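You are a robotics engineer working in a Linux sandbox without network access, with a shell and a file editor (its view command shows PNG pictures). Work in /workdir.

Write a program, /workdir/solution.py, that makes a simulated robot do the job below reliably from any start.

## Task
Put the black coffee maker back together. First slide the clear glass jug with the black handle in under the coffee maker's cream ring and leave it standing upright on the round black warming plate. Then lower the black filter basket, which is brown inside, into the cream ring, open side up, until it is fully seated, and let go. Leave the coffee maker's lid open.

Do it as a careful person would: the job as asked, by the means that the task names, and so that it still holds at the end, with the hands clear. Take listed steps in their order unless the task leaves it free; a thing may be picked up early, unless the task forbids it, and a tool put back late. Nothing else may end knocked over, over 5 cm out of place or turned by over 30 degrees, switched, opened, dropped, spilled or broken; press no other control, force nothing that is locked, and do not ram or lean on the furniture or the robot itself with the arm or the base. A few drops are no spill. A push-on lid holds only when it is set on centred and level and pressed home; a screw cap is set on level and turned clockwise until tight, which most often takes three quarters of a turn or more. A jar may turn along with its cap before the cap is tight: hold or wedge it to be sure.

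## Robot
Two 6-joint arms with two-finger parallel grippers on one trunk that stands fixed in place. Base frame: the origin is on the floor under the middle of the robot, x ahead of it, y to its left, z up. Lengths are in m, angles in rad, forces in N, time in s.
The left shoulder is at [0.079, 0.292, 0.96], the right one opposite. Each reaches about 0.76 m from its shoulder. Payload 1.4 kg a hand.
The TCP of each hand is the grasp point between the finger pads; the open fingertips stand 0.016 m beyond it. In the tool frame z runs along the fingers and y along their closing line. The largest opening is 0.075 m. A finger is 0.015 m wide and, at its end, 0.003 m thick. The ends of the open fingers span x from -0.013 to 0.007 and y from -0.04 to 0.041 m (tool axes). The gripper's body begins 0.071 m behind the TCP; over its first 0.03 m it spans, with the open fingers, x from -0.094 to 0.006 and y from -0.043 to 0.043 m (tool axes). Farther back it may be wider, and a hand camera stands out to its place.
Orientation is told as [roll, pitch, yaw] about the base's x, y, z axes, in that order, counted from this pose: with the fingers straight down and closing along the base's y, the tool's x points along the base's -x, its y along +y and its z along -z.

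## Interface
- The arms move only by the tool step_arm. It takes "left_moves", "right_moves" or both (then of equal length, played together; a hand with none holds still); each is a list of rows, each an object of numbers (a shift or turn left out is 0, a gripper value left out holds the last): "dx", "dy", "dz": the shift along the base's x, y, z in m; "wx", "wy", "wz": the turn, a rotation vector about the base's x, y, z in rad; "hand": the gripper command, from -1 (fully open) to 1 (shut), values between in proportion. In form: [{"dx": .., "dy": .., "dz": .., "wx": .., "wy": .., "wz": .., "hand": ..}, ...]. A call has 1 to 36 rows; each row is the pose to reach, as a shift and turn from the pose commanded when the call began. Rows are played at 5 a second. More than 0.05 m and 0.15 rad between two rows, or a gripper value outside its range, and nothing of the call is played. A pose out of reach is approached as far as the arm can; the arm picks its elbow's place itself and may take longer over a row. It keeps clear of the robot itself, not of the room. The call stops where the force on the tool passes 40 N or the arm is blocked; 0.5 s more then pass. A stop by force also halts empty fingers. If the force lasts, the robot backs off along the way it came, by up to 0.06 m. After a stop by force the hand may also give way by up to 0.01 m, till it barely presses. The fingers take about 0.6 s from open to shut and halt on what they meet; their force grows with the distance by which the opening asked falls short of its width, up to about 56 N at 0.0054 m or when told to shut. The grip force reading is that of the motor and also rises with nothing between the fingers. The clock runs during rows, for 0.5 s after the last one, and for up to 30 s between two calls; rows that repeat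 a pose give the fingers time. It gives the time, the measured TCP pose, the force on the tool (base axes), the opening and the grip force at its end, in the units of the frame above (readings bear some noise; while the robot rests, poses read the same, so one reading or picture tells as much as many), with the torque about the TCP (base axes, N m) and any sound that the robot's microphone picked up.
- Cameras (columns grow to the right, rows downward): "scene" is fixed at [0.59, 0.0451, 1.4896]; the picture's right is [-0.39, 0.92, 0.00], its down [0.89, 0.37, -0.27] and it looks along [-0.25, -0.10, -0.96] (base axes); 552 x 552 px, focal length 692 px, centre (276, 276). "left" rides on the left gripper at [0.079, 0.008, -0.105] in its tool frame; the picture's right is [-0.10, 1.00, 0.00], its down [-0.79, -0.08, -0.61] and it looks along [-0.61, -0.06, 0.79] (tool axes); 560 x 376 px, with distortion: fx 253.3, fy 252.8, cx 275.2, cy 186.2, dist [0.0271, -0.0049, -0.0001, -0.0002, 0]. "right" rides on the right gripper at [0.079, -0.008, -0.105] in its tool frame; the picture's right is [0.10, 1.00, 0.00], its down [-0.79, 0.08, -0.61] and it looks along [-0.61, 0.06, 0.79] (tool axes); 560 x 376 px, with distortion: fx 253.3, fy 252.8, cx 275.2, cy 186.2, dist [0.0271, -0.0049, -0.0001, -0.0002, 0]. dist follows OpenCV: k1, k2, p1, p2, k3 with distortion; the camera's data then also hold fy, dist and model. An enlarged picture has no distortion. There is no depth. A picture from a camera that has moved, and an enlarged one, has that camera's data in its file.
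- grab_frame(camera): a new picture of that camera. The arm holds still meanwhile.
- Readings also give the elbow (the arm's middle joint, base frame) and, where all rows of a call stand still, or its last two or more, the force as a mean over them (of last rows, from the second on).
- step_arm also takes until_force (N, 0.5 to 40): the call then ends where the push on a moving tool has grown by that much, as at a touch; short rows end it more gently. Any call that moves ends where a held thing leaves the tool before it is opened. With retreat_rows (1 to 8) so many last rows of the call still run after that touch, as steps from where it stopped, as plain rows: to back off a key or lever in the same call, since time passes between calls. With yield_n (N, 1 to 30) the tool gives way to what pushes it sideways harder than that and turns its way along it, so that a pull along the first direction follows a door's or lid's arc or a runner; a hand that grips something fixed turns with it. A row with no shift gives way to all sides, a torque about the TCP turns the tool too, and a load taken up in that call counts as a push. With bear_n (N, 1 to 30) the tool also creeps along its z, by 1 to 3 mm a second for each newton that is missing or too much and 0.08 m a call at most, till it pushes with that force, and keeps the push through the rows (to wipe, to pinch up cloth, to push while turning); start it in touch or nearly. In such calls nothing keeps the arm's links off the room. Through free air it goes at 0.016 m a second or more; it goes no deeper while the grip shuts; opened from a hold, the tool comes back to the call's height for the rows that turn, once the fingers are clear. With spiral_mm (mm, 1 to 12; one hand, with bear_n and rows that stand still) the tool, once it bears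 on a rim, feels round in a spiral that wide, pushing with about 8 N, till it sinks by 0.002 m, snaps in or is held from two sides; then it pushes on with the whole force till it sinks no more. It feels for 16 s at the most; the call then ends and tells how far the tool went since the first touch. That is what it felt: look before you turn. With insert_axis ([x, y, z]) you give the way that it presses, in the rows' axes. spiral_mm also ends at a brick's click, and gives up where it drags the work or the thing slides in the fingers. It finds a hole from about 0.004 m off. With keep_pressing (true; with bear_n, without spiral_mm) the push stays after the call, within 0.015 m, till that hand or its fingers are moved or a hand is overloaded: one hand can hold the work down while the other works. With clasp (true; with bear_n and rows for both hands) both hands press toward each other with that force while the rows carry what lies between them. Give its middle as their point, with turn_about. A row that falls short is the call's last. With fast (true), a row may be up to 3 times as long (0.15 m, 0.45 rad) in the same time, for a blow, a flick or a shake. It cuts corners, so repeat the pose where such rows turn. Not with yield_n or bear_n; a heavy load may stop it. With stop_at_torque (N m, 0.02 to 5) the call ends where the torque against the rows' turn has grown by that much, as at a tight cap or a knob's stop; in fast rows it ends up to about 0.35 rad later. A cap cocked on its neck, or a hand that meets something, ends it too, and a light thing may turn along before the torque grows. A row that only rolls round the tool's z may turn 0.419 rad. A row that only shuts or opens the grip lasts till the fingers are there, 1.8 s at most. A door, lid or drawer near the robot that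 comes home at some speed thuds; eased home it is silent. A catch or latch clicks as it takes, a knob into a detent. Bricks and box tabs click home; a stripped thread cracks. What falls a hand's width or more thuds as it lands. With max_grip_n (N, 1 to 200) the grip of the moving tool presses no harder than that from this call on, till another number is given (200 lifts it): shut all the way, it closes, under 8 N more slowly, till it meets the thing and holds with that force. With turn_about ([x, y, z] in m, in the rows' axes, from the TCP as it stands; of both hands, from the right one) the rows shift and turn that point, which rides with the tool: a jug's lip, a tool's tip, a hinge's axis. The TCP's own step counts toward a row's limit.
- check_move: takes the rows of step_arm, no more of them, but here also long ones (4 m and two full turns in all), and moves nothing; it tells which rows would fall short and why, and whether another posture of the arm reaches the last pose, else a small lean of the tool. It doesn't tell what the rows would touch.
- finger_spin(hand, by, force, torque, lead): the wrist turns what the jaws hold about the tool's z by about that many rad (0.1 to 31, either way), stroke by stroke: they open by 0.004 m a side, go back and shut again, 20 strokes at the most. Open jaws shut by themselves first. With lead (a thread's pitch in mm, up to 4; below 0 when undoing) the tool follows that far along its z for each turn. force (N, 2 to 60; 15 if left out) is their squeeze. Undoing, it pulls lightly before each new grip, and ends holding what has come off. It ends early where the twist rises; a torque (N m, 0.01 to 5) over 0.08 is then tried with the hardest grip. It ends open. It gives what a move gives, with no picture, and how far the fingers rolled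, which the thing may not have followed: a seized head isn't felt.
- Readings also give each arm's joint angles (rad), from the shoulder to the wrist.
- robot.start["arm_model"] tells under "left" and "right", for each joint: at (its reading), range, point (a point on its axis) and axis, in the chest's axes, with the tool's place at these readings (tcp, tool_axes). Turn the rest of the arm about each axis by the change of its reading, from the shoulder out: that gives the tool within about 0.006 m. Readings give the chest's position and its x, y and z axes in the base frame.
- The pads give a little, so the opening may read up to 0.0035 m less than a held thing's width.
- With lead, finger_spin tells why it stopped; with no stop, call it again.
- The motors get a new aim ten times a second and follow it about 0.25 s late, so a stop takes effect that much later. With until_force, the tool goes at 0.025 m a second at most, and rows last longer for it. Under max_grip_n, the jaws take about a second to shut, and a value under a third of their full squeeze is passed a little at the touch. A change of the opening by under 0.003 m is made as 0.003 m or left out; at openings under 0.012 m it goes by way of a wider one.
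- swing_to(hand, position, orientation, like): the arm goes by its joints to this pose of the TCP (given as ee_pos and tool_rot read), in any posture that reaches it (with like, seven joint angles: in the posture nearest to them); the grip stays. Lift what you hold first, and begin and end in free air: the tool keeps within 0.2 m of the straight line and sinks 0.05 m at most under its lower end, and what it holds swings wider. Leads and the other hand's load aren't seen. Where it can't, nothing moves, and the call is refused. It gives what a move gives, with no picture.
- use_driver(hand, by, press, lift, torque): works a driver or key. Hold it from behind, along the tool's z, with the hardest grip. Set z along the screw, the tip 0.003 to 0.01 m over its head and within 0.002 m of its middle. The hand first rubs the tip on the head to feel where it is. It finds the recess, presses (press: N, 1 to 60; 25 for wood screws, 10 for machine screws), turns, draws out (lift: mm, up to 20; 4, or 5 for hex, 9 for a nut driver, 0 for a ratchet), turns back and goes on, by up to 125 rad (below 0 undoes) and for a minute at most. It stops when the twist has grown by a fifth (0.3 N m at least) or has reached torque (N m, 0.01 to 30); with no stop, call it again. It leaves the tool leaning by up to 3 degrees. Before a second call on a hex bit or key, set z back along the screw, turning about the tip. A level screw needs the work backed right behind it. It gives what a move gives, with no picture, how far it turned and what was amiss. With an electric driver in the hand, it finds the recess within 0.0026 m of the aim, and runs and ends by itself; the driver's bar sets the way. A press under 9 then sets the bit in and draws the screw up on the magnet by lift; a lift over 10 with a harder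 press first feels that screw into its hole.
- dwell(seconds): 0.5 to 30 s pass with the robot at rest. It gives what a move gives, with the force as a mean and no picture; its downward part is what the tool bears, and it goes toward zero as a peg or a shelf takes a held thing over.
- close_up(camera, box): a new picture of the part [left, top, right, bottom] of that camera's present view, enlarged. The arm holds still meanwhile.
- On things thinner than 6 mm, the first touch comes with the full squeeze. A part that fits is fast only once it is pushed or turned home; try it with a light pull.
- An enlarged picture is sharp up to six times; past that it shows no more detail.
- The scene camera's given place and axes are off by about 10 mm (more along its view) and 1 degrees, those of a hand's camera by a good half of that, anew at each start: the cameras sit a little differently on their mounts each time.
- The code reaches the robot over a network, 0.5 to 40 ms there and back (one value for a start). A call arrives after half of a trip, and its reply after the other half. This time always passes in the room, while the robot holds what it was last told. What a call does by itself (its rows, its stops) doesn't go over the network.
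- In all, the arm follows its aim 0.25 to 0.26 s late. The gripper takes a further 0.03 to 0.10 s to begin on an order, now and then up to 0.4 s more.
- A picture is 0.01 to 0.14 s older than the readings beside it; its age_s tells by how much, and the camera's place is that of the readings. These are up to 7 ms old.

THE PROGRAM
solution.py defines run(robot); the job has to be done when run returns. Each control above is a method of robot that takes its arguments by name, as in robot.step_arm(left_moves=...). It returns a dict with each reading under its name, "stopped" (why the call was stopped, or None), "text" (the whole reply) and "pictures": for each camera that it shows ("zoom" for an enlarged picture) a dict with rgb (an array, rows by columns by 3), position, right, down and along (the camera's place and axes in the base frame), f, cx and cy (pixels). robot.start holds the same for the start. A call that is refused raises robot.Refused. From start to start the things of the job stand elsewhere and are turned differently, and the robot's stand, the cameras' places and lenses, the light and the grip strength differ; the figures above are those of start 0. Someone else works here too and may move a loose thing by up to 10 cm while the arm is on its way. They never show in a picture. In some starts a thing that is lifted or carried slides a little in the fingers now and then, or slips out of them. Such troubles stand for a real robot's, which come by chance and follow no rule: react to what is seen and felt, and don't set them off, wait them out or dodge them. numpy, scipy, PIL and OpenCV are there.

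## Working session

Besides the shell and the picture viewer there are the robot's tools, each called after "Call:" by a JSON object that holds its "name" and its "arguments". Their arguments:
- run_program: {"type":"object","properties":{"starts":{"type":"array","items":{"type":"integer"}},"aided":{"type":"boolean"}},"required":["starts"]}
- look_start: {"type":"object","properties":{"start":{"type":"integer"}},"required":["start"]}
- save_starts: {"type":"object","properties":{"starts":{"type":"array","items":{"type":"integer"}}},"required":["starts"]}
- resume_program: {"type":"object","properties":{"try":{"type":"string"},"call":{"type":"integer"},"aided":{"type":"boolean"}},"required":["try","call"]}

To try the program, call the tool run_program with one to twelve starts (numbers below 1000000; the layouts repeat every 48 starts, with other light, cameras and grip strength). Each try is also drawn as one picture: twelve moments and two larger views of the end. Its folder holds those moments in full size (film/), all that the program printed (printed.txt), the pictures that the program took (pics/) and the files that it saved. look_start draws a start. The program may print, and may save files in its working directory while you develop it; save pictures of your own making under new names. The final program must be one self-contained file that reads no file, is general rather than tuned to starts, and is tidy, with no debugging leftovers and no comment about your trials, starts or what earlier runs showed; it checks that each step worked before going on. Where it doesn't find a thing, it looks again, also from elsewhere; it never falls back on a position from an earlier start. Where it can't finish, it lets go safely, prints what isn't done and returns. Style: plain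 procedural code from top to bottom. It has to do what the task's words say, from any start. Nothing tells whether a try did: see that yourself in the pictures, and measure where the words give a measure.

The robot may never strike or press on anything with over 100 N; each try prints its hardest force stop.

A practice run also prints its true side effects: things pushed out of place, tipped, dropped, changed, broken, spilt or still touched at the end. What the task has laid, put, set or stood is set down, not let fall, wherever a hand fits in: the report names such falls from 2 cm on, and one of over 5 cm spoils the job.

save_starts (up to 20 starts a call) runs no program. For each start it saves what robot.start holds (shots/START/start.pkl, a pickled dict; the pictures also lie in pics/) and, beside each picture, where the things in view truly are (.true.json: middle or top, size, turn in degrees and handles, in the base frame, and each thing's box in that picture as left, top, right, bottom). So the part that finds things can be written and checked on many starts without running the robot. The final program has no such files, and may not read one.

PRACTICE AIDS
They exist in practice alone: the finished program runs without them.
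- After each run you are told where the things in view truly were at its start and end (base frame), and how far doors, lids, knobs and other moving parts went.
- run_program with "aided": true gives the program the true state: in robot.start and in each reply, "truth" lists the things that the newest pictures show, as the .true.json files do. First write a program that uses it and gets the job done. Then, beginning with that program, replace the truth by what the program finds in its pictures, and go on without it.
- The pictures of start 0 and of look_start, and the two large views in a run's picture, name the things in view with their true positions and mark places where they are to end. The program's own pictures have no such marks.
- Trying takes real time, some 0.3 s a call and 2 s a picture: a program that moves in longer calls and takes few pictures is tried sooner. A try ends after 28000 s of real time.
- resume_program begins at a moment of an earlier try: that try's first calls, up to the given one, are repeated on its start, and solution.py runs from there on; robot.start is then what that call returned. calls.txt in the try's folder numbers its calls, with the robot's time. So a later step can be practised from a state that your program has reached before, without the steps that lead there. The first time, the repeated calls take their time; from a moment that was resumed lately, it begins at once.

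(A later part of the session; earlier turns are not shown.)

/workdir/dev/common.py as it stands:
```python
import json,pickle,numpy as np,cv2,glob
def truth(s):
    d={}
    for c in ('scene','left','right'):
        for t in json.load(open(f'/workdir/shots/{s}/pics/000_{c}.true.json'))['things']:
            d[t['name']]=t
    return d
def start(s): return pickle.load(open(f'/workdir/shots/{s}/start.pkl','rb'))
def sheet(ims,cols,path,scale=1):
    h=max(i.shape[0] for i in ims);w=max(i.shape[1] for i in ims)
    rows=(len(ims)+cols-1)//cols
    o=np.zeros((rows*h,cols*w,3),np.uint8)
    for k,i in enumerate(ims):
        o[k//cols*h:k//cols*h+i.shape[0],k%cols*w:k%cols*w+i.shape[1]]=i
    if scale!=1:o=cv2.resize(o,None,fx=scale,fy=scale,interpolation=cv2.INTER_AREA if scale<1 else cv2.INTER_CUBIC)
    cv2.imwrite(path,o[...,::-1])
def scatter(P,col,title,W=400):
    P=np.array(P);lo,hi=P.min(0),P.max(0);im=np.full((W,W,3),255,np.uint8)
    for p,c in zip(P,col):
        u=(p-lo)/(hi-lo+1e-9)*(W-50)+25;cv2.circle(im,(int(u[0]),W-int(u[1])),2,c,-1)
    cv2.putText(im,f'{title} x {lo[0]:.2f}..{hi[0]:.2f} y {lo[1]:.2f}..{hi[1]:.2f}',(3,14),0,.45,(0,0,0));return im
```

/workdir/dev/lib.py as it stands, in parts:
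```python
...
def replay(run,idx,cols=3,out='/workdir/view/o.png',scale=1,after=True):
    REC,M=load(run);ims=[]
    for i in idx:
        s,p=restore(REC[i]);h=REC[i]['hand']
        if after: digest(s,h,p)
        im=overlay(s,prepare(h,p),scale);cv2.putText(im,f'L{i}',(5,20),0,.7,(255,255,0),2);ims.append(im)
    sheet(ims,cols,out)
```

```bash
cd /workdir && cat src/p5_move.py; cat dev/debug.py; cat dev/lib.py; cat dev/fakerun.py
```

```text
# ---------------------------------------------------------------- moving and looking

FRICTION = np.array([0.003, 0.009, 0.0055, 0.0055, 0.0045, 0.004])      # how far each joint trails its command
STIFFNESS = np.array([80, 80, 80, 10, 10, 10])      # N m per rad
WEIGHT = {"jug": 3.4, "basket": 1.0}
OPEN = 0.075


class Setback(Exception):
    """A step did not go as planned; the job goes on from what is seen next."""


def finger_order(width):
    return 1 - 2 * width / OPEN


def apart(a, b):
    """Distance and angle between two poses."""
    return np.linalg.norm(a[:3, 3] - b[:3, 3]), np.linalg.norm(rotvec(a[:3, :3].T @ b[:3, :3]))


def step(s, hand, rows):
    """One call of step_arm, after which the readings and the doubt about the arm's play are renewed."""
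    before = readings(s, hand)
    reply = s.robot.step_arm(**{hand + "_moves": rows})
    s.read.update(reply)
    k, kept = SLOT[hand + " play"], np.exp(-np.linalg.norm(readings(s, hand) - before) / 0.8)
    s.x[k] *= kept
    s.cov[k, :] *= kept
    s.cov[:, k] *= kept
    loosen(s, hand + " play", PLAY * np.sqrt(1 - kept ** 2))
    if reply["stopped"]:
        s.friction[hand] = np.zeros(6)
        raise Setback(reply["stopped"])


def command(s, hand, q, weight):
    """The tool pose to ask for so that the joints come to rest at q under the weight of the held thing."""
    arm, name = s.arm[hand], held(s, hand)
    moved = links(arm, q)
    centre = put(moved[-1] @ arm.tool @ (inv(grip(s, name)) if name else np.eye(4)), 0.06 * Z[None])[0]
    levers = [np.cross(centre - put(T, p[None])[0], -Z) @ T[:3, :3] @ axis
              for T, p, axis in zip(moved, arm.point, arm.axis)]
    return tool_pose(arm, q - weight * np.array(levers) / STIFFNESS)


def glide(s, hand, poses, pace=0.012, width=None, weight=None):
    """Move the tool through true poses, at most `pace` metres a row, making up for friction and sag.
    On the way the fingers go to `width`, and the hand takes up or hands over a load till it bears `weight`."""
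    arm = s.arm[hand]
    way = np.r_[[readings(s, hand)], joints(s, hand, np.array(poses))].clip(*arm.range.T)
    tools = tool_pose(arm, way)
    spans = np.array([apart(a, b) for a, b in zip(tools, tools[1:])]) / (pace, min(3.5 * pace, 0.08))
    passed = np.r_[0, np.cumsum(spans.max(1) + 1e-6)]
    weight = s.weight[hand] if weight is None else weight
    t = np.linspace(0, 1, int(1.3 * passed[-1] + abs(weight - s.weight[hand])) + 2)[1:]
    path = np.stack([np.interp(passed[-1] * (t - 0.04 * np.sin(2 * np.pi * t)), passed, q) for q in way.T], 1)
    for part in np.array_split(path, 1 + len(path) // 34):
        last, lead, rows = readings(s, hand), s.friction[hand], []
        origin = command(s, hand, last + lead, s.weight[hand])
        for q in [*part, part[-1]]:
            last, lead = q, np.clip(lead + 4 * (q - last), -FRICTION, FRICTION)
            s.weight[hand] += np.clip(weight - s.weight[hand], -1, 1)
            T = command(s, hand, q + lead, s.weight[hand])
            shift = np.r_[T[:3, 3] - origin[:3, 3], rotvec(T[:3, :3] @ origin[:3, :3].T)]
            rows.append(dict(zip(("dx", "dy", "dz", "wx", "wy", "wz"), shift.tolist())))
        if width is not None:
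            rows[0]["hand"] = finger_order(width)
        step(s, hand, rows)
        s.friction[hand] = np.clip(last + lead - readings(s, hand), -FRICTION, FRICTION)
        short, askew = apart(tool_pose(arm, last), tool_pose(arm, readings(s, hand)))
        if DEBUG: moved(s, hand, last, len(rows))
        if held(s, hand):
            check_hold(s, hand, held(s, hand))
        if short > 0.04 or askew > 0.2:
            raise Setback(f"the {hand} arm fell {short:.3f} m short")


def settle(s, hand, T, within=0.002, tries=4):
    """Bring the tool to a pose close by, correcting until the readings say that it is there."""
    for _ in range(tries):
        short, askew = apart(pose(s, hand), T)
        if short < within and askew < 6 * within:
            break
        glide(s, hand, [T])


def fingers(s, hand, width):
    step(s, hand, [{"hand": finger_order(width)}] * 4)


def look(s, hand):
    return digest(s, hand, s.robot.grab_frame(camera=hand)["pictures"][hand])


def go_to_first(s, hand, poses):
    """Take an empty hand to the first of these poses to which there is a clear way."""
    for T in poses[:4]:
        way = empty_route(s, hand, T, OPEN, other_arm(s, hand))
        if way is not None:
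            glide(s, hand, way[1:], 0.03, OPEN)
            return


def look_around(s, hand, target, attempt):
    """Look at a point from high up; each attempt does so from another side."""
    if not held(s, hand):
        inward = 1 if hand == "right" else -1
        azimuths = inward * (np.array([-15, 0, 15]) + (30, 65, 0, 45)[attempt % 4]) * DEG
        poses = lookouts(s, hand, target, other_arm(s, hand), azimuths)
        go_to_first(s, hand, poses[poses[:, 2, 3] > 0.72])
    return look(s, hand)


def survey(s):
    """Look with both hands until the machine, the tables, the basket and the jug are all seen."""
    unseen = set(LOOSE)
    for attempt in range(4):
        for hand, name in (("right", "table"), ("left", "machine")):
            name = next((n for n in (name, "machine", "ring") if n in s.base), None)
            ahead = np.array([0.5, 0.12 if hand == "left" else -0.12, 0.48])
            target = (pose(s, name)[:3, 3] + ahead) / 2 if name else ahead
            shares = look_around(s, hand, target + 0.07 * Z, attempt)
            unseen -= {n for n in LOOSE if (shares[n] or 0) > 0.62}
        missing = [name for name in ("machine", "table", "stand") if name not in s.base] + sorted(unseen)
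        if not missing and min(s.turn_seen.get(name, 0) for name in ROUND) > 6:
            break
    return missing


# ---------------------------------------------------------------- the steps of the job

def stand_by(s, hand, target, tools):
    """Bring the idle hand to where it sees the target and is out of the way of the other's tool poses."""
    keep_off = np.concatenate([occupied(s, OTHER[hand], q) for q in joints(s, OTHER[hand], np.array(tools))])
    go_to_first(s, hand, lookouts(s, hand, target, keep_off))


def look_for_change(s, hand, name, needed=True):
    """Look, and raise a setback unless the loose things still stand where they were and the named one is seen."""
    were = {n: pose(s, n) for n in obstacles(s) if n in LOOSE}
    share = look(s, hand)[name]
    for n, was in were.items():
        shift, angle = apart(was, pose(s, n))
        if shift > 0.018 or angle > 15 * DEG:
            raise Setback(f"the {n} is not where it was")
    if (share or 0) < 0.55 and (needed or share is not None):
        raise Setback(f"the {name} is not seen where it was")


def check_hold(s, hand, name):
    if opening(s, hand) < 0.0015:
        raise Setback(f"the {name} is not in the fingers")


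def look_at_load(s, hand, name, both=True):
    shares = [look(s, h)[name] or 0 for h in ((OTHER[hand], hand) if both else (hand,))]
    if max(shares) < 0.5:
        raise Setback(f"the {name} is not seen in the fingers")


def approach(s, hand, name, before, other):
    """The empty hand's way to a pose that is given in a thing's frame."""
    way = empty_route(s, hand, pose(s, name) @ before, GAPE, other)
    if way is None:
        raise Setback(f"no clear way to the {name}")
    return way


def take(s, hand, name, number):
    """Grasp a thing and lift it a little."""
    grasp = GRASPS[name][0][number]
    before = frame(GRASPS[name][1][number]) @ grasp
    way = approach(s, hand, name, before, other_arm(s, hand))
    far = np.nonzero(np.linalg.norm(way[:, :3, 3] - way[-1, :3, 3], axis=1) > 0.06)[0]
    if len(far) > 1:
        glide(s, hand, way[1:far[-1] + 1], 0.03, GAPE)
        look_for_change(s, hand, name, False)
        way = approach(s, hand, name, before, other_arm(s, hand))
    glide(s, hand, way[1:], 0.02, GAPE)
    look_for_change(s, hand, name)
    settle(s, hand, pose(s, name) @ before, 0.004)
    s.trail[hand] = [pose(s, hand)]
    glide(s, hand, [pose(s, name) @ grasp])
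    look_for_change(s, hand, name)
    settle(s, hand, pose(s, name) @ grasp)
    fingers(s, hand, 0.0)
    check_hold(s, hand, name)
    goal = lifted(s, name)
    assume(s, name, inv(pose(s, hand)) @ pose(s, name), np.repeat([0.003, 3 * DEG], 3), hand)
    s.trail[hand], s.grasp_number = [], number
    glide(s, hand, [goal @ grip(s, name)], 0.008, weight=WEIGHT[name])
    look_at_load(s, hand, name)
    settle(s, hand, goal @ grip(s, name), 0.006, 2)


def let_go(s, hand, name, T, away):
    """Set the held thing down at T, open the fingers and draw them away."""
    settle(s, hand, raised(T, 0.005) @ grip(s, name), 0.002, 3)
    glide(s, hand, [raised(T, -0.001) @ grip(s, name)], 0.004)
    glide(s, hand, [raised(T, -0.001) @ grip(s, name)], weight=0.0)
    here = pose(s, name)
    fingers(s, hand, GAPE)
    assume(s, name, upright((*here[:2, 3], T[2, 3]), yaw_of(here)), standing(0.004, 4 * DEG))
    out = frame(T[:3, :3] @ away) @ pose(s, hand)
    s.trail[hand] = [out]
    glide(s, hand, [out])
    settle(s, hand, out, 0.006, 1)
    s.trail[hand] = []


def deliver(s, hand, name, spot):
    """Carry the held thing to a spot on the table or, without one, into the machine, and leave it there."""
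    found = delivery(s, hand, name, grip(s, name), pose(s, name), spot, other_arm(s, hand))
    if found is None:
        raise Setback(f"no clear way for the {name}")
    anchor = "machine" if spot is None else "table"
    steps, way = inv(pose(s, anchor)) @ found[0], found[1]
    glide(s, hand, way[1:], 0.02)
    for k, T in enumerate(steps[:-1]):
        if k:
            s.trail[hand].append(pose(s, hand))
            glide(s, hand, [pose(s, anchor) @ T @ grip(s, name)])
        look_at_load(s, hand, name, k in (0, len(steps) - 2))
        settle(s, hand, pose(s, anchor) @ T @ grip(s, name), 0.003)
    let_go(s, hand, name, pose(s, anchor) @ steps[-1], LEAVE[name] if spot is None else GRASPS[name][1][s.grasp_number])
    for h in (hand, OTHER[hand]):
        look(s, h)


def carry(s, name, home_too=True):
    """Carry a thing one stage further: to a better spot on the table, or into the machine."""
    cost, hand, number, spot = plan(s, name, home_too)
    if DEBUG: planned(s, name, cost, hand, number, spot)
    if not np.isfinite(cost):
        raise Setback(f"there is no way to carry the {name}")
    s.tried[name, hand][number] += 0.6
    grasp, way_there = GRASPS[name][0][number], [pose(s, hand)]
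    if s.parent[name]:
        found = delivery(s, hand, name, grip(s, name), pose(s, name), spot, None)
    else:
        way_there = approach(s, hand, name, frame(GRASPS[name][1][number]) @ grasp, None)[::3]
        found = delivery(s, hand, name, grasp, lifted(s, name), spot, None)
    if found is None:
        raise Setback(f"no clear way for the {name}")
    steps, way = found
    stand_by(s, OTHER[hand], steps[-1][:3, 3] + 0.06 * Z, [*way_there, *way[::3], *(steps @ grasp)])
    if not s.parent[name]:
        look_for_change(s, OTHER[hand], name, False)
        take(s, hand, name, number)
    deliver(s, hand, name, spot)


def back_off(s):
    """After a setback, take the hands out of close quarters the way they came, and open the empty ones."""
    for hand in HANDS:
        name, trail = held(s, hand), s.trail[hand]
        s.trail[hand] = []
        if name and opening(s, hand) < 0.0015:
            here = pose(s, name)
            away = LEAVE[name] if in_machine(s, name) else 0.05 * Z
            level = HEIGHT["machine"] + SEAT[name] if in_machine(s, name) else HEIGHT[name]
            assume(s, name, upright((*here[:2, 3], level), yaw_of(here)), standing(0.01, 10 * DEG))
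            trail, s.weight[hand] = [frame(here[:3, :3] @ away) @ pose(s, hand)], 0.0
        if not held(s, hand) and opening(s, hand) < GAPE - 0.005:
            fingers(s, hand, GAPE)
        if trail:
            glide(s, hand, trail[::-1])


def in_place(s, name):
    T = inv(pose(s, "machine")) @ pose(s, name)
    return (not s.parent[name] and np.hypot(*T[:2, 3]) < 0.008 and abs(T[2, 3] - SEAT[name]) < 0.004
            and tilt_of(T) < 4 * DEG)


def run(robot):
    s = new_state(robot)
    if DEBUG: begin(s)
    for hand in HANDS:
        digest(s, hand, robot.start["pictures"][hand])
    unsure, to_do = True, ["jug", "basket"]
    for attempt in range(14):
        try:
            if unsure:
                back_off(s)
                missing = survey(s)
                if missing:
                    print("Cannot find the", ", ".join(missing))
                    break
            to_do = [name for name in ("jug", "basket") if not in_place(s, name)]
            if not to_do:
                break
            carry(s, to_do[0])
            unsure = False
        except (Setback, robot.Refused) as why:
            print("Setback:", why)
            if DEBUG: log("Setback:", why)
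            unsure = True
    print("Not done: " + ", ".join(to_do) if to_do else "Done.")


# ---- development hooks
import pickle, time, copy
DEBUG = 1
REC = []; MOVES = []; TRUTH = {}
LOG = open('log.txt', 'w')
def log(*a, **k): print(*a, file=LOG, flush=True)
def show(r): return '-' if r is None else f'{r.share:.2f}/{r.surplus:.0f}/{r.turn:.0f}'
class Spy:
    def __init__(me, robot): me.r = robot; me.start = robot.start; me.n = 0; me.note(robot.start)
    def note(me, out):
        for t in out.get('truth') or []: TRUTH[t['name']] = t
    def __getattr__(me, k):
        f = getattr(me.r, k)
        if k == 'Refused': return f
        def g(**kw):
            out = f(**kw); me.n += 1; me.note(out)
            if out.get('stopped'): log('   STOPPED', out['stopped'])
            if out.get('sound') or 'sound' in out.get('text', ''): log('   SOUND', [l for l in out['text'].split('\n') if 'sound' in l])
            return out
        return g
def begin(s):
    s.robot = Spy(s.robot); s.shown = {}; s.t0 = time.time()
def record(s, hand, picture):
    p = dict(picture); p['rgb'] = cv2.imencode('.png', p['rgb'])[1]
    st = {k: copy.deepcopy(v) for k, v in vars(s).items() if k not in ('robot', 'read')}
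    st['read'] = {k: v for k, v in s.read.items() if k not in ('pictures', 'text', 'truth')}
    REC.append(dict(hand=hand, picture=p, state=st, truth=dict(TRUTH)))
def errors(s, truth):
    out = ''
    if 'warming plate' in truth and 'machine' in s.base:
        P = np.array(truth['warming plate']['top']); M = pose(s, 'machine'); off = M[:3, 3] - P
        out += f' M{(off*1e3).round().astype(int)[:2]}{wrap(yaw_of(M)-155*DEG)/DEG:.0f}'
        for n, k, c in (('jug', 'coffee jug', (.0235, 0, .0675)), ('basket', 'filter basket', (.016, 0, .046))):
            if k in truth and n in s.base:
                t = truth[k]; T = pose(s, n); e = put(T, np.array([c]))[0] - t['centre']
                out += f' {n[0].upper()}{"h" if s.parent[n] else ""}{(e*1e3).round().astype(int)}{wrap(yaw_of(T)-t["yaw"]*DEG)/DEG:.0f} t{tilt_of(T)/DEG:.0f}/{t["tilt"]}'
    return ' '.join(out.split())
def report(s, view, fixed):
    log(f'L{len(REC)-1} c{getattr(s.robot,"n",0)} {view.hand[0]} F{show(fixed)} b{show(s.shown["basket"])} j{show(s.shown["jug"])}', errors(s, TRUTH), flush=True)
def moved(s, hand, q, n):
    a = tool_pose(s.arm[hand], q); b = tool_pose(s.arm[hand], readings(s, hand))
    MOVES.append((hand, q, readings(s, hand), n, held(s, hand)))
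    log(f'  m {hand[0]}{n}', ((b-a)[:3, 3]*1e3).round().astype(int), f'{apart(a,b)[1]/DEG:.1f}', 'F', np.round(s.read[hand+'_wrist_force']).astype(int), 'w', opening(s, hand))
def planned(s, name, cost, hand, number, spot):
    if number is None: return
    T = GRASPS[name][0][number]
    log(f'PLAN {name} {cost:.1f} {hand} #{number} az{np.degrees(np.arctan2(T[1,3],T[0,3])):.0f} p{np.degrees(np.arcsin(-T[2,2])):.0f}', 'home' if spot is None else f'{spot[:2,3].round(3)} {yaw_of(spot)/DEG:.0f}')
job = run
def run(robot):
    t = time.time(); c = time.process_time()
    try: job(robot)
    finally:
        pickle.dump((REC, MOVES), open('log.pkl', 'wb'))
        print(f'real {time.time()-t:.0f} cpu {time.process_time()-c:.0f}')
import sys,glob,time
sys.path.insert(0,'/workdir/dev')
from common import *
for f in sorted(glob.glob('/workdir/src/p[0-9]_*.py')): exec(compile(open(f).read(),f,'exec'))
def world(t):
    P=np.array(t['warming plate']['top']);W=dict(machine=upright(P,155*DEG),table=upright(P+[-.1037,-.2666,.031],0.),stand=upright(P+[.038,.002,-.029],0.))
    for n,k,o in (('jug','coffee jug',.0235),('basket','filter basket',.016)):
        y=t[k]['yaw']*DEG;W[n]=upright(np.r_[t[k]['centre'][:2],.48]-o*heading(np.array(y)),y)
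    return W
def overlay(s,view,scale=1,names=None):
    im=(255*(np.clip(np.exp(view.level)-60,0,255)/255.)**.7).astype(np.uint8);im=cv2.resize(im,None,fx=scale,fy=scale,interpolation=cv2.INTER_CUBIC)
    pts,n,sg=expected_edges(s,view,names or things(s)+[view.hand])
    uv=np.concatenate([project(view,put(from_camera(s,view,k),p)) for k,p in pts])
    for (x,y),g in zip((uv+.5)*scale-.5,sg): cv2.circle(im,(int(x*16),int(y*16)),10,(255,0,0) if g else (0,80,255),-1,cv2.LINE_AA,4)
    return im
def fake(n): return new_state(SimpleNamespace(start=start(n)))
def err(s,W,n):
    T=pose(s,n);return np.r_[(T[:3,3]-W[n][:3,3])*1e3,wrap(yaw_of(T)-yaw_of(W[n]))/DEG].round(0).astype(int)

DEBUG=0
def show(r): return '-' if r is None else f'{r.share:.2f}/{r.surplus:.0f}/{r.turn:.0f}'
import copy
def load(run):
    d=sorted(glob.glob(f'/workdir/runs/{run}'))[0];return pickle.load(open(d+'/log.pkl','rb'))
def restore(rec):
    s=SimpleNamespace(**copy.deepcopy(rec['state']));s.robot=None
    p=dict(rec['picture']);p['rgb']=cv2.imdecode(p['rgb'],1)
    return s,p
def record(*a): pass
def report(s,view,fixed): print(view.hand,'F',show(fixed),'b',show(s.shown['basket']),'j',show(s.shown['jug']))
def replay(run,idx,cols=3,out='/workdir/view/o.png',scale=1,after=True):
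    REC,M=load(run);ims=[]
    for i in idx:
        s,p=restore(REC[i]);h=REC[i]['hand']
        if after: digest(s,h,p)
        im=overlay(s,prepare(h,p),scale);cv2.putText(im,f'L{i}',(5,20),0,.7,(255,255,0),2);ims.append(im)
    sheet(ims,cols,out)
# kinematic dry run: belief = truth, no vision
exec(open('/workdir/dev/lib.py').read())
DEBUG=1
class Refused(Exception): pass
class Fake:
    Refused=Refused
    def __init__(me,n): me.start=start(n);me.n=0;me.rows=0
    def step_arm(me,**kw):
        s=me.s;(k,rows),=kw.items();h=k.split('_')[0];me.n+=1;me.rows+=len(rows)
        last=np.zeros(6)
        for r in rows:
            v=np.array([r.get(a,0) for a in ('dx','dy','dz','wx','wy','wz')])
            if np.linalg.norm(v[:3]-last[:3])>.05 or np.linalg.norm(rotvec(turn(v[3:])@turn(last[3:]).T))>.15: raise Refused('row too long')
            last=v
        T=tool_pose(s.arm[h],readings(s,h));T=frame(T[:3,3]+v[:3],turn(v[3:])@T[:3,:3])
        q=np.zeros(7);q[JOINTS]=joints_for(s.arm[h],T);out={h+'_joint angles':q,'stopped':None}
        for r in rows:
            if 'hand' in r: out[h+'_grip_width']=max(.01,(1-r['hand'])/2*.075)
        return out
    def grab_frame(me,camera): return dict(pictures={camera:None})
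FRICTION=np.zeros(6);STIFFNESS=np.full(6,1e9)
def digest(s,h,p): return dict(jug=.9,basket=.9)
def begin(s):
    s.robot.s=s
    for n,T in WORLD.items(): assume(s,n,T,standing(.001,.01));s.turn_seen[n]=50
def moved(*a): pass
def log(*a): pass
def planned(s,name,cost,hand,number,spot):
    if number is None: return
    T = GRASPS[name][0][number]
    print(f'[{name[0]} {cost:.1f} {hand[0]} az{np.degrees(np.arctan2(T[1,3],T[0,3])):.0f} p{np.degrees(np.arcsin(-T[2,2])):.0f}', ']' if spot is None else f'-> {((spot-pose(s,"table"))[:2,3]*100).round().astype(int)} {yaw_of(spot)/DEG:.0f}]',end=' ')
if __name__=='__main__':
    for n in range(int(sys.argv[1]),int(sys.argv[2])):
        WORLD=world(truth(n));t=time.time();r=Fake(n);print(n,end=' ');run(r);print('   ',f'{time.time()-t:.0f}s calls {r.n} rows {r.rows}',flush=True)
```

```bash
cd /workdir && cat dev/ident.py; echo ------; cat /tmp/i3.py; echo ------; cat /tmp/i4.py; cat dev/common.py; ls runs; cp -r src src_v2
```

```text
exec(open('/workdir/dev/lib.py').read())
import os
for run in sys.argv[1:]:
    REC,M=load(run);last,_=restore(REC[-1]);out=[]
    for i,r in enumerate(REC):
        s,p=restore(r);h=r['hand'];t=r['truth']
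        if i<2 or not all(k in t for k in ('warming plate','coffee jug','filter basket')) or len(things(s))<5 or 'machine' not in s.base: continue
        view=prepare(h,p)
        fit(s,view,things(s),0.5)
        W=world(t);W['jug'][2,3]=round(t['coffee jug']['centre'][2]-.0675,3);W['basket'][2,3]=t['filter basket']['centre'][2]-.046
        G=W['machine']@inv(pose(s,'machine'))       # gauge
        cam=G@pose(s,h+' camera');mount=last.base[h+' camera']@twist(last.x[SLOT[h+' camera']])
        names=[n for n in things(s) if not s.parent[n]]
        for n in names: assume(s,n,W[n],standing(.0005,.3*DEG))
        assume(s,h+' camera',cam,np.repeat([.008,1.5*DEG],3))
        for n in LOOSE:
            if s.parent[n]: assume(s,n,W[n],np.zeros(6)+1e-6)
        r1=fit(s,view,names,.5)
        if not r1 or r1.share<.65: continue
        k=SLOT[h+' camera'];T=pose(s,h+' camera')
        out.append(dict(i=i,hand=h,q=readings(s,h),cam=T,cov=s.cov[k,k].copy(),mount=mount,read=tool_pose(s.arm[h],readings(s,h)),held=held(restore(r)[0],h),share=r1.share,F=s.read[h+'_wrist_force'],arm=s.arm[h]))
    pickle.dump(out,open(f'/tmp/id_{run}.pkl','wb'));print(run,len(out),flush=True)
------
exec(open('/workdir/dev/lib.py').read())
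np.set_printoptions(precision=2,suppress=True,linewidth=190,floatmode='fixed')
sets=[]
for f in sorted(glob.glob('/tmp/id_*.pkl')):
  D=pickle.load(open(f,'rb'))
  for h in HANDS:
    L=[]
    for d in D:
        if d['hand']!=h or np.sqrt(np.diag(d['cov']))[:3].max()>.003: continue
        if any(np.linalg.norm(d['q']-e['q'])<.15 for e in L): continue
        T=d['cam']@inv(d['mount']);R=d['read']
        d['e']=np.r_[(T-R)[:3,3],rotvec(T[:3,:3]@R[:3,:3].T)]
        # covariance at TCP in base axes
        Rc=d['cam'][:3,:3];r=T[:3,3]-d['cam'][:3,3];A=np.zeros((6,6));A[:3,:3]=Rc;A[3:,3:]=Rc;A[:3,3:]=-np.cross(np.eye(3),r)@Rc
        d['C']=A@d['cov']@A.T
        mv=links(d['arm'],d['q']);ax=np.array([m[:3,:3]@a for m,a in zip(mv,d['arm'].axis)]);pt=np.array([put(m,p[None])[0] for m,p in zip(mv,d['arm'].point)])
        d['Jw']=ax.T;d['Jv']=np.cross(ax,R[:3,3]-pt).T;d['mv']=mv;L.append(d)
    if len(L)>=6: sets.append((f[8:-4],h,L))
pickle.dump(sets,open('/tmp/sets.pkl','wb'))
Z3=np.zeros((3,3));Z6=np.zeros((3,6));I=np.eye(3)
def P(M): return np.r_[M,0*M]
def W(M): return np.r_[0*M,M]
blocks=dict(
 joint=lambda d:np.r_[d['Jv'],d['Jw']], jw=lambda d:W(d['Jw']), jv=lambda d:P(d['Jv']),
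 pb=lambda d:P(I), wb=lambda d:W(I), pt=lambda d:P(d['read'][:3,:3]), wt=lambda d:W(d['read'][:3,:3]),
 p1=lambda d:P(d['mv'][0][:3,:3]), w1=lambda d:W(d['mv'][0][:3,:3]),
 pq=lambda d:P(np.kron(I,d['q']-(.4,1.1,1.6,0,1.57,0))), wq=lambda d:W(np.kron(I,d['q']-(.4,1.1,1.6,0,1.57,0))),
 px=lambda d:P(np.kron(I,d['read'][:3,3]-(.45,0,.65))), wx=lambda d:W(np.kron(I,d['read'][:3,3]-(.45,0,.65))),
)
from scipy.optimize import minimize
def study(names,split=()):
    Bs=[[np.concatenate([blocks[n](d) for d in L]) for n in names] for _,_,L in sets]
    ys=[np.concatenate([d['e'] for d in L]) for _,_,L in sets]
    from scipy.linalg import block_diag
    Cs=[block_diag(*[d['C'] for d in L]) for _,_,L in sets]
    sizes=[b.shape[1] if n in split else 1 for n,b in zip(names,Bs[0])]
    def K(th,k):
        v=np.exp(th);parts=np.split(v[:-2],np.cumsum(sizes)[:-1])
        return sum((b*p**2)@b.T for b,p in zip(Bs[k],parts))+Cs[k]*.3+np.diag(np.tile(np.repeat(v[-2:]**2,3),len(ys[k])//6))
    def nll(th):
        o=0
        for k,y in enumerate(ys):
            c=np.linalg.cholesky(K(th,k));z=np.linalg.solve(c,y);o+=.5*z@z+np.log(np.diag(c)).sum()
        return o
    r=minimize(nll,np.log(np.r_[np.full(sum(sizes),.01),.002,.005]),method='L-BFGS-B',options=dict(maxiter=40))
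    E=[]
    for k,y in enumerate(ys):
        Ki=np.linalg.inv(K(r.x,k));a=Ki@y
        for i in range(0,len(y),6): E.append(np.linalg.solve(Ki[i:i+6,i:i+6],a[i:i+6]))
    E=np.array(E);v=np.exp(r.x)*1e3
    print(names,f'nll {r.fun:.0f} LOO pos {np.sqrt((E[:,:3]**2).sum(1).mean())*1e3:.1f} rot {np.sqrt((E[:,3:]**2).sum(1).mean())/DEG:.2f}',v,flush=True)
if __name__=='__main__':
  print(len(sets),sum(len(L) for *_,L in sets))
  study(['joint'],['joint']);study(['jw','jv'],['jw','jv']);study(['pb','wb','pt','wt']);study(['joint','jw','pb','wb','pt','wt','p1','w1'])
  study(['joint','jw','jv','pb','wb','pt','wt','p1','w1','pq','wq','px','wx'])
------
src=open('/tmp/i3.py').read().split("if __name__")[0];exec(src)
def JV(arm,q):
    mv=links(arm,q);ax=np.array([m[:3,:3]@a for m,a in zip(mv,arm.axis)]);pt=np.array([put(m,p[None])[0] for m,p in zip(mv,arm.point)])
    return np.cross(ax,(mv[-1]@arm.tool)[:3,3]-pt).T
def tau(d):
    arm=d['arm'];mv=d['mv'];ax=d['Jw'].T;pt=np.array([put(m,p[None])[0] for m,p in zip(mv,arm.point)])
    ms=[(1,1.2,(pt[1]+pt[2])/2),(2,1.0,(pt[2]+pt[3])/2),(3,.5,pt[4]),(4,.4,put(mv[3],arm.wrist[None])[0]),(5,.7,put(d['read'],np.array([[-.03,0,-.09]]))[0])]
    if d['held']=='jug': ms.append((5,.35,put(d['read'],np.array([[0,0,.07]]))[0]))
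    return np.array([sum(np.cross(c-pt[j],-9.8*m*Z)@ax[j] for l,m,c in ms if l>=j) for j in range(6)])
blocks['jc']=lambda d:np.r_[d['Jv']-JV(d['arm'],d['arm'].at),d['Jw']]
blocks['jr']=lambda d:np.r_[d['Jv']-JV(d['arm'],np.array([.3,.9,1.7,0,1.57,0])),d['Jw']]
blocks['jr0']=lambda d:np.r_[d['Jv']-JV(d['arm'],np.array([0,.9,1.7,0,1.57,0])),d['Jw']]
blocks['sag']=lambda d:np.r_[d['Jv'],d['Jw']]*tau(d)
blocks['sagw']=lambda d:W(d['Jw']*tau(d))
blocks['jq']=lambda d:np.r_[d['Jv'],d['Jw']]*(d['q']-(.4,1.1,1.6,0,1.57,0))
blocks['js']=lambda d:np.c_[np.r_[d['Jv'],d['Jw']]*np.sin(d['q']),np.r_[d['Jv'],d['Jw']]*np.cos(d['q'])]
for spec in sys.argv[1:]:
    n=spec.split(',');study([x.rstrip('*') for x in n],[x[:-1] for x in n if x[-1]=='*'])
import json,pickle,numpy as np,cv2,glob
def truth(s):
    d={}
    for c in ('scene','left','right'):
        for t in json.load(open(f'/workdir/shots/{s}/pics/000_{c}.true.json'))['things']:
            d[t['name']]=t
    return d
def start(s): return pickle.load(open(f'/workdir/shots/{s}/start.pkl','rb'))
def sheet(ims,cols,path,scale=1):
    h=max(i.shape[0] for i in ims);w=max(i.shape[1] for i in ims)
    rows=(len(ims)+cols-1)//cols
    o=np.zeros((rows*h,cols*w,3),np.uint8)
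    for k,i in enumerate(ims):
        o[k//cols*h:k//cols*h+i.shape[0],k%cols*w:k%cols*w+i.shape[1]]=i
    if scale!=1:o=cv2.resize(o,None,fx=scale,fy=scale,interpolation=cv2.INTER_AREA if scale<1 else cv2.INTER_CUBIC)
    cv2.imwrite(path,o[...,::-1])
def scatter(P,col,title,W=400):
    P=np.array(P);lo,hi=P.min(0),P.max(0);im=np.full((W,W,3),255,np.uint8)
    for p,c in zip(P,col):
        u=(p-lo)/(hi-lo+1e-9)*(W-50)+25;cv2.circle(im,(int(u[0]),W-int(u[1])),2,c,-1)
    cv2.putText(im,f'{title} x {lo[0]:.2f}..{hi[0]:.2f} y {lo[1]:.2f}..{hi[1]:.2f}',(3,14),0,.45,(0,0,0));return im
002_start1
004_start2
004_start5
004_start9
005_start0
006_start5
007_start0
008_start0
009_start0
010_start0
011_start0
011_start18
012_start1
012_start10
012_start11
012_start12
012_start2
012_start3
012_start4
012_start5
012_start6
012_start7
012_start8
012_start9
013_start10
014_start3
```

```bash
cd /workdir && cat runs/012_start9/log.txt | cut -c1-200 | head -80; cat runs/012_start9/printed.txt
```

```text
L0 c0 l F- b0.92/184/16 j0.73/140/54 M[-10 -1]-4 J[-37 7 0]-5 t0/0 B[-25 12 0]-3 t0/0
L1 c0 r F0.84/534/-1 b0.88/162/14 j0.83/200/47 M[-10 1]-3 J[-31 8 0]-3 t0/0 B[-21 12 0]-3 t0/0
  m r9 [0 0 1] 0.1 F [-4 -2  2] w 0.0751
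L2 c2 r F0.80/444/63 b0.78/75/13 j0.86/132/49 M[-13 3]-2 J[-28 6 0]-2 t0/0 B[-21 10 0]-2 t0/0
  m l10 [0 1 0] 0.3 F [0 0 2] w 0.0751
L3 c4 l F0.81/409/46 b0.86/93/15 j0.86/106/54 M[-16 3]-2 J[-27 6 0]-2 t0/0 B[-22 8 0]-1 t0/0
PLAN jug 5.1 right #16 az90 p60 [ 0.471 -0.176] 90
  m l17 [ 0 -1  0] 0.2 F [-1  1  4] w 0.0751
L4 c6 l F0.74/66/11 b0.90/165/16 j0.85/180/50 M[-17 2]-1 J[-23 3 0]-2 t0/0 B[-20 5 1]-1 t0/0
  m r6 [ 1 -1  0] 0.5 F [0 1 1] w 0.0441
L5 c8 r F0.85/371/57 b0.84/124/7 j0.93/128/42 M[-17 3]-1 J[-24 4 0]-1 t0/0 B[-21 5 1]-1 t0/0
  m r10 [-2  0 -1] 0.5 F [1 0 2] w 0.0441
L6 c10 r F0.60/73/-5 b0.92/180/1 j0.81/105/2 M[-17 3]-1 J[-22 6 0]-0 t0/0 B[-21 6 2]-2 t0/0
  m r7 [1 0 0] 0.4 F [-3  0  4] w 0.0441
L7 c12 r F0.78/97/15 b0.87/125/0 j0.73/76/0 M[-16 4]-1 J[-18 7 0]-1 t0/0 B[-17 6 2]-2 t0/0
  m r2 [1 0 0] 0.5 F [-1  0  1] w 0.0441
  m r10 [ 1 -1 -3] 0.5 F [ 2  0 -7] w 0.0035
L8 c16 l F0.68/54/3 b0.87/154/16 j0.45/-20/-44 M[-16 4]-1 Jh[-3 -5 24]-21 t0/2 B[-18 7 2]0 t0/0
L9 c17 r F0.69/77/-4 b0.87/167/3 j0.50/-0/0 M[-16 4]-1 Jh[-2 -6 24]-21 t1/2 B[-17 7 2]-0 t0/0
Setback: the jug is not seen in the fingers
L10 c18 r F0.74/87/7 b0.87/161/7 j0.53/9/0 M[-16 4]-1 Jh[-2 -6 23]-21 t1/2 B[-18 6 2]-0 t0/0
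  m l16 [-4  1 -4] 0.6 F [ 0  0 -2] w 0.0751
L11 c20 l F0.78/391/51 b0.76/71/15 j0.29/-64/-25 M[-16 4]-0 Jh[-2 -7 23]-21 t1/2 B[-19 8 2]0 t0/0
L12 c21 r F0.69/77/0 b0.88/167/9 j0.53/13/0 M[-16 4]-0 Jh[-2 -7 23]-21 t1/2 B[-18 6 2]-0 t0/0
  m l11 [ 1 -1  3] 0.5 F [-4  0  2] w 0.0751
L13 c23 l F0.80/420/64 b0.84/162/12 j0.51/2/5 M[-15 3]-1 Jh[-2 -8 23]-21 t1/2 B[-19 7 1]0 t0/0
L14 c24 r F0.71/85/-2 b0.87/163/5 j0.51/5/0 M[-13 -3]-2 Jh[-2 -8 23]-21 t1/2 B[-18 5 1]-0 t0/0
  m l20 [-1  2 -3] 0.3 F [ 2 -1 -2] w 0.0751
L15 c26 l F0.73/278/-14 b0.80/24/11 j- M[-13 1]-0 Jh[-1 -9 24]-21 t1/2 B[-17 6 1]-0 t0/0
L16 c27 r F0.72/86/-5 b0.88/172/5 j0.46/-16/0 M[-12 1]-0 Jh[-1 -8 24]-21 t1/2 B[-18 5 1]-0 t0/0
  m l19 [ 0  0 -2] 0.6 F [ 4 -1 -2] w 0.0751
L17 c29 l F0.78/424/57 b0.83/156/12 j0.56/23/8 M[-13 1]-1 Jh[-1 -9 24]-21 t1/3 B[-18 5 1]0 t0/0
Setback: the jug is not seen in the fingers
Cannot find the jug
Not done: jug, basket
real 155 cpu 26
```

```bash
cd /workdir && cat > /tmp/v.py <<'E'
exec(open('/workdir/dev/lib.py').read())
replay('012_start9',[7,8,9,13],2,scale=1.3)
E
python /tmp/v.py; grep -n "step_arm" runs/012_start9/calls.txt | sed -n 6,10p | cut -c1-300; ls runs/012_start9 runs/012_start9/film
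```

```text
11:11 28.4 s step_arm
13:13 30.9 s step_arm
14:14 32.4 s step_arm
15:15 35.0 s step_arm
19:19 41.7 s step_arm
runs/012_start9:
calls.txt
film
film.png
log.pkl
log.txt
pics
printed.txt
solution.py

runs/012_start9/film:
00_0s.png
01_9s.png
02_18s.png
03_18s.png
04_24s.png
05_31s.png
06_36s.png
07_42s.png
08_53s.png
09_53s.png
10_61s.png
11_61s.png
```

View /workdir/view/o.png

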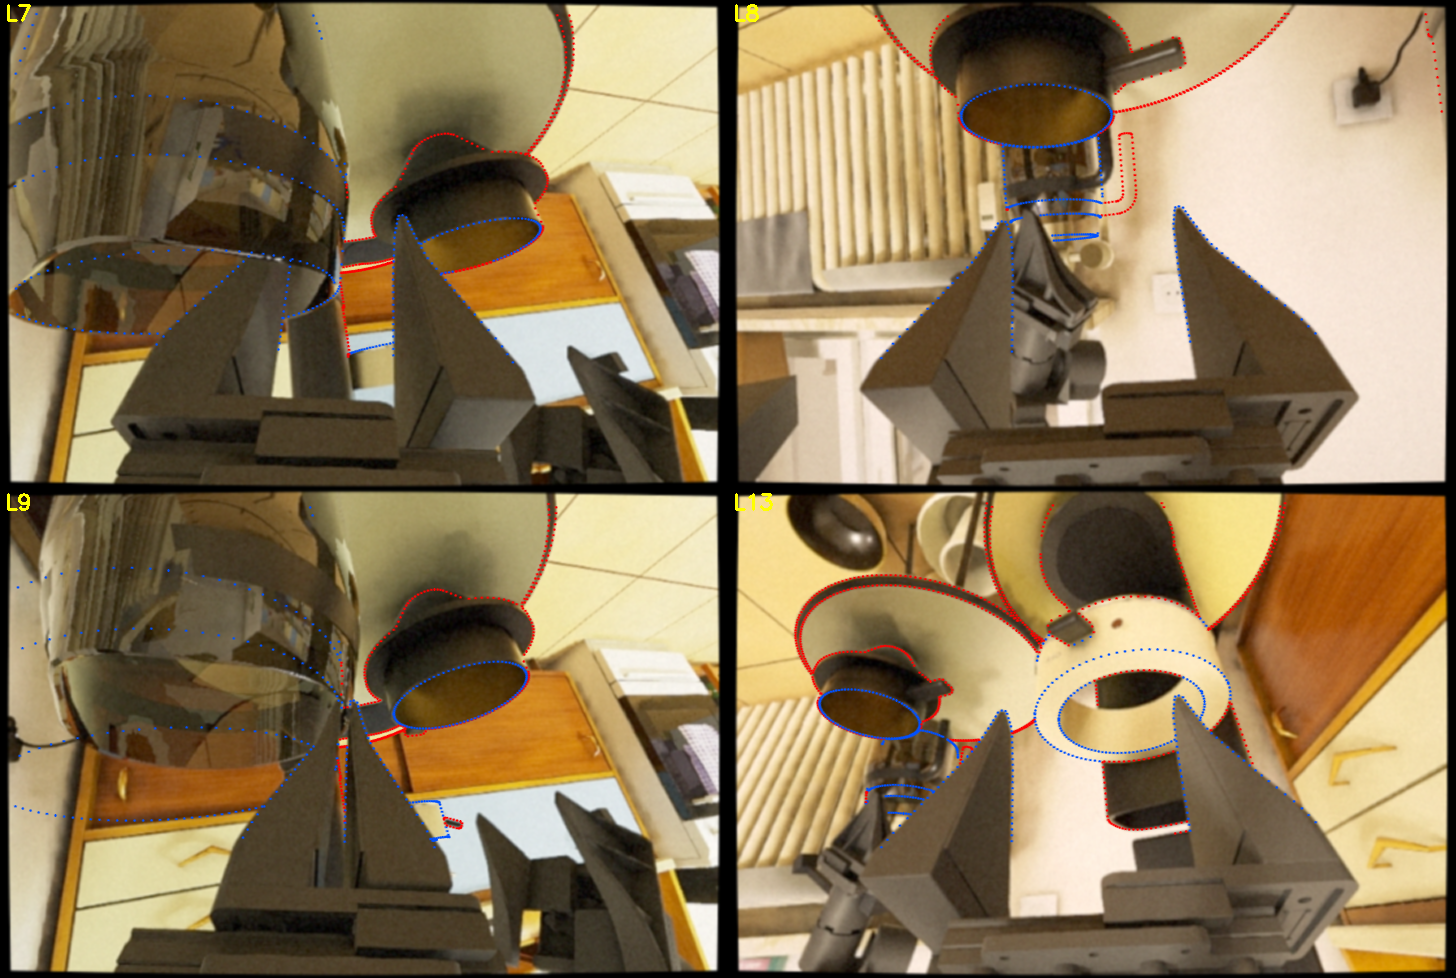

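```bash
cd /workdir && for d in runs/011_start* runs/012_start*; do echo "== $d"; grep -E "PLAN|STOPPED|Setback" $d/log.txt | cut -c1-110; grep -E "^  m" $d/log.txt | awk '{print $NF}' | awk '$1<0.03' | uniq | tr '\n' ' '; echo; done
```

```text
== runs/011_start0
PLAN jug 3.5 right #7 az0 p52 [ 0.451 -0.187] 120
PLAN jug 0.6 left #4 az0 p30 home
Setback: the jug is not where it was
PLAN jug 0.6 left #5 az0 p30 home
PLAN basket 0.4 left #4 az60 p62 home
0.0146 0.0144 0.0048 
== runs/011_start18
PLAN jug 0.7 right #4 az0 p30 home
PLAN basket 0.4 left #4 az60 p62 home
0.0144 0.005 
== runs/012_start1
PLAN jug 3.7 right #7 az0 p52 [ 0.447 -0.183] 135
   STOPPED stopped in row 6 (right hand): the held thing left the tool; the commanded pose is now the measured
Setback: stopped in row 6 (right hand): the held thing left the tool; the commanded pose is now the measured o
PLAN jug 3.7 right #8 az0 p64 [ 0.449 -0.182] 135
PLAN jug 0.9 left #0 az0 p20 home
PLAN basket 0.4 left #4 az60 p62 home
0.0149 0.0146 0.005 
== runs/012_start10
PLAN jug 4.8 right #31 az150 p60 [ 0.492 -0.182] 165
   STOPPED stopped in row 23 (right hand): the arm was blocked; the commanded pose is now the measured one
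Setback: stopped in row 23 (right hand): the arm was blocked; the commanded pose is now the measured one
PLAN jug 4.5 right #31 az150 p60 [ 0.493 -0.179] 165
PLAN jug 0.8 left #2 az0 p25 home
PLAN basket 0.4 left #43 az-90 p62 home
0.0044 0.0144 0.0048 
== runs/012_start11
PLAN jug 4.4 right #34 az-150 p60 [ 0.521 -0.187] 165
PLAN jug 0.4 left #2 az0 p25 home
PLAN basket 0.7 left #37 az-120 p62 home
0.0058 0.0054 0.0146 0.0048 0.0044 
== runs/012_start12
PLAN jug 5.0 right #32 az150 p72 [ 0.48  -0.189] 165
PLAN jug 1.1 left #4 az0 p30 home
PLAN basket 0.4 left #4 az60 p62 home
0.0047 0.0144 0.0047 0.004 
== runs/012_start2
PLAN jug 3.3 right #6 az0 p40 [ 0.493 -0.14 ] 165
PLAN jug 0.5 left #2 az0 p25 home
Setback: the left arm fell 0.060 m short
PLAN jug 0.6 left #4 az0 p30 home
PLAN basket 0.4 left #4 az60 p62 home
Setback: the basket is not where it was
PLAN basket 0.4 left #43 az-90 p62 home
0.0147 0.0146 0.0047 
== runs/012_start3
PLAN jug 4.5 right #31 az150 p60 [ 0.52  -0.154] 180
PLAN jug 0.4 left #2 az0 p25 home
Setback: the left arm fell 0.223 m short
PLAN jug 1.0 left #2 az0 p25 home
Setback: the left arm fell 0.081 m short
PLAN jug 1.6 left #2 az0 p25 home
Setback: no clear way for the jug
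PLAN jug 2.2 left #2 az0 p25 home
PLAN basket 0.4 left #4 az60 p62 home
0.0055 0.005 0.0043 0.0146 0.0046 0.0045 
== runs/012_start4
PLAN jug 5.1 right #31 az150 p60 [ 0.483 -0.185] 165
PLAN jug 1.1 left #4 az0 p30 home
Setback: no clear way for the jug
PLAN jug 1.4 left #4 az0 p30 home
Setback: no clear way for the jug
PLAN jug 2.0 left #4 az0 p30 home
PLAN basket 0.4 left #10 az90 p62 home
0.0055 0.0144 0.0047 
== runs/012_start5
PLAN jug 4.6 right #10 az60 p60 [ 0.426 -0.17 ] 120
PLAN jug 0.7 left #2 az0 p25 home
   STOPPED stopped in row 3 (left hand): the held thing left the tool; the commanded pose is now the measured 
Setback: stopped in row 3 (left hand): the held thing left the tool; the commanded pose is now the measured on
PLAN jug 1.0 left #4 az0 p30 home
PLAN basket 0.4 left #4 az60 p62 home
0.0052 0.0049 0.0043 0.0041 0.0146 0.0144 0.0047 
== runs/012_start6
PLAN jug 4.1 right #8 az0 p64 [ 0.487 -0.25 ] 150
Setback: the jug is not where it was
PLAN jug 4.7 right #8 az0 p64 [ 0.486 -0.249] 150
PLAN jug 1.2 left #4 az0 p30 home
PLAN basket 0.4 left #43 az-90 p62 home
PLAN jug 0.1 left #1 az0 p20 home
0.0149 0.0145 0.005 0.0046 0.0147 
== runs/012_start7
PLAN jug 4.8 right #31 az150 p60 [ 0.482 -0.188] 165
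PLAN jug 0.9 left #4 az0 p30 home
PLAN basket 0.4 left #4 az60 p62 home
0.0051 0.0142 0.0048 
== runs/012_start8
PLAN jug 4.5 right #11 az60 p72 [ 0.447 -0.18 ] 150
Setback: the jug is not where it was
PLAN jug 4.5 right #10 az60 p60 [ 0.405 -0.182] 135
PLAN jug 0.6 left #4 az0 p30 home
   STOPPED stopped in row 10 (left hand): the held thing left the tool; the commanded pose is now the measured
Setback: stopped in row 10 (left hand): the held thing left the tool; the commanded pose is now the measured o
PLAN jug 0.7 left #2 az0 p25 home
PLAN basket 0.4 left #43 az-90 p62 home
0.0056 0.0146 0.0144 0.005 0.004 
== runs/012_start9
PLAN jug 5.1 right #16 az90 p60 [ 0.471 -0.176] 90
Setback: the jug is not seen in the fingers
0.0035 
```

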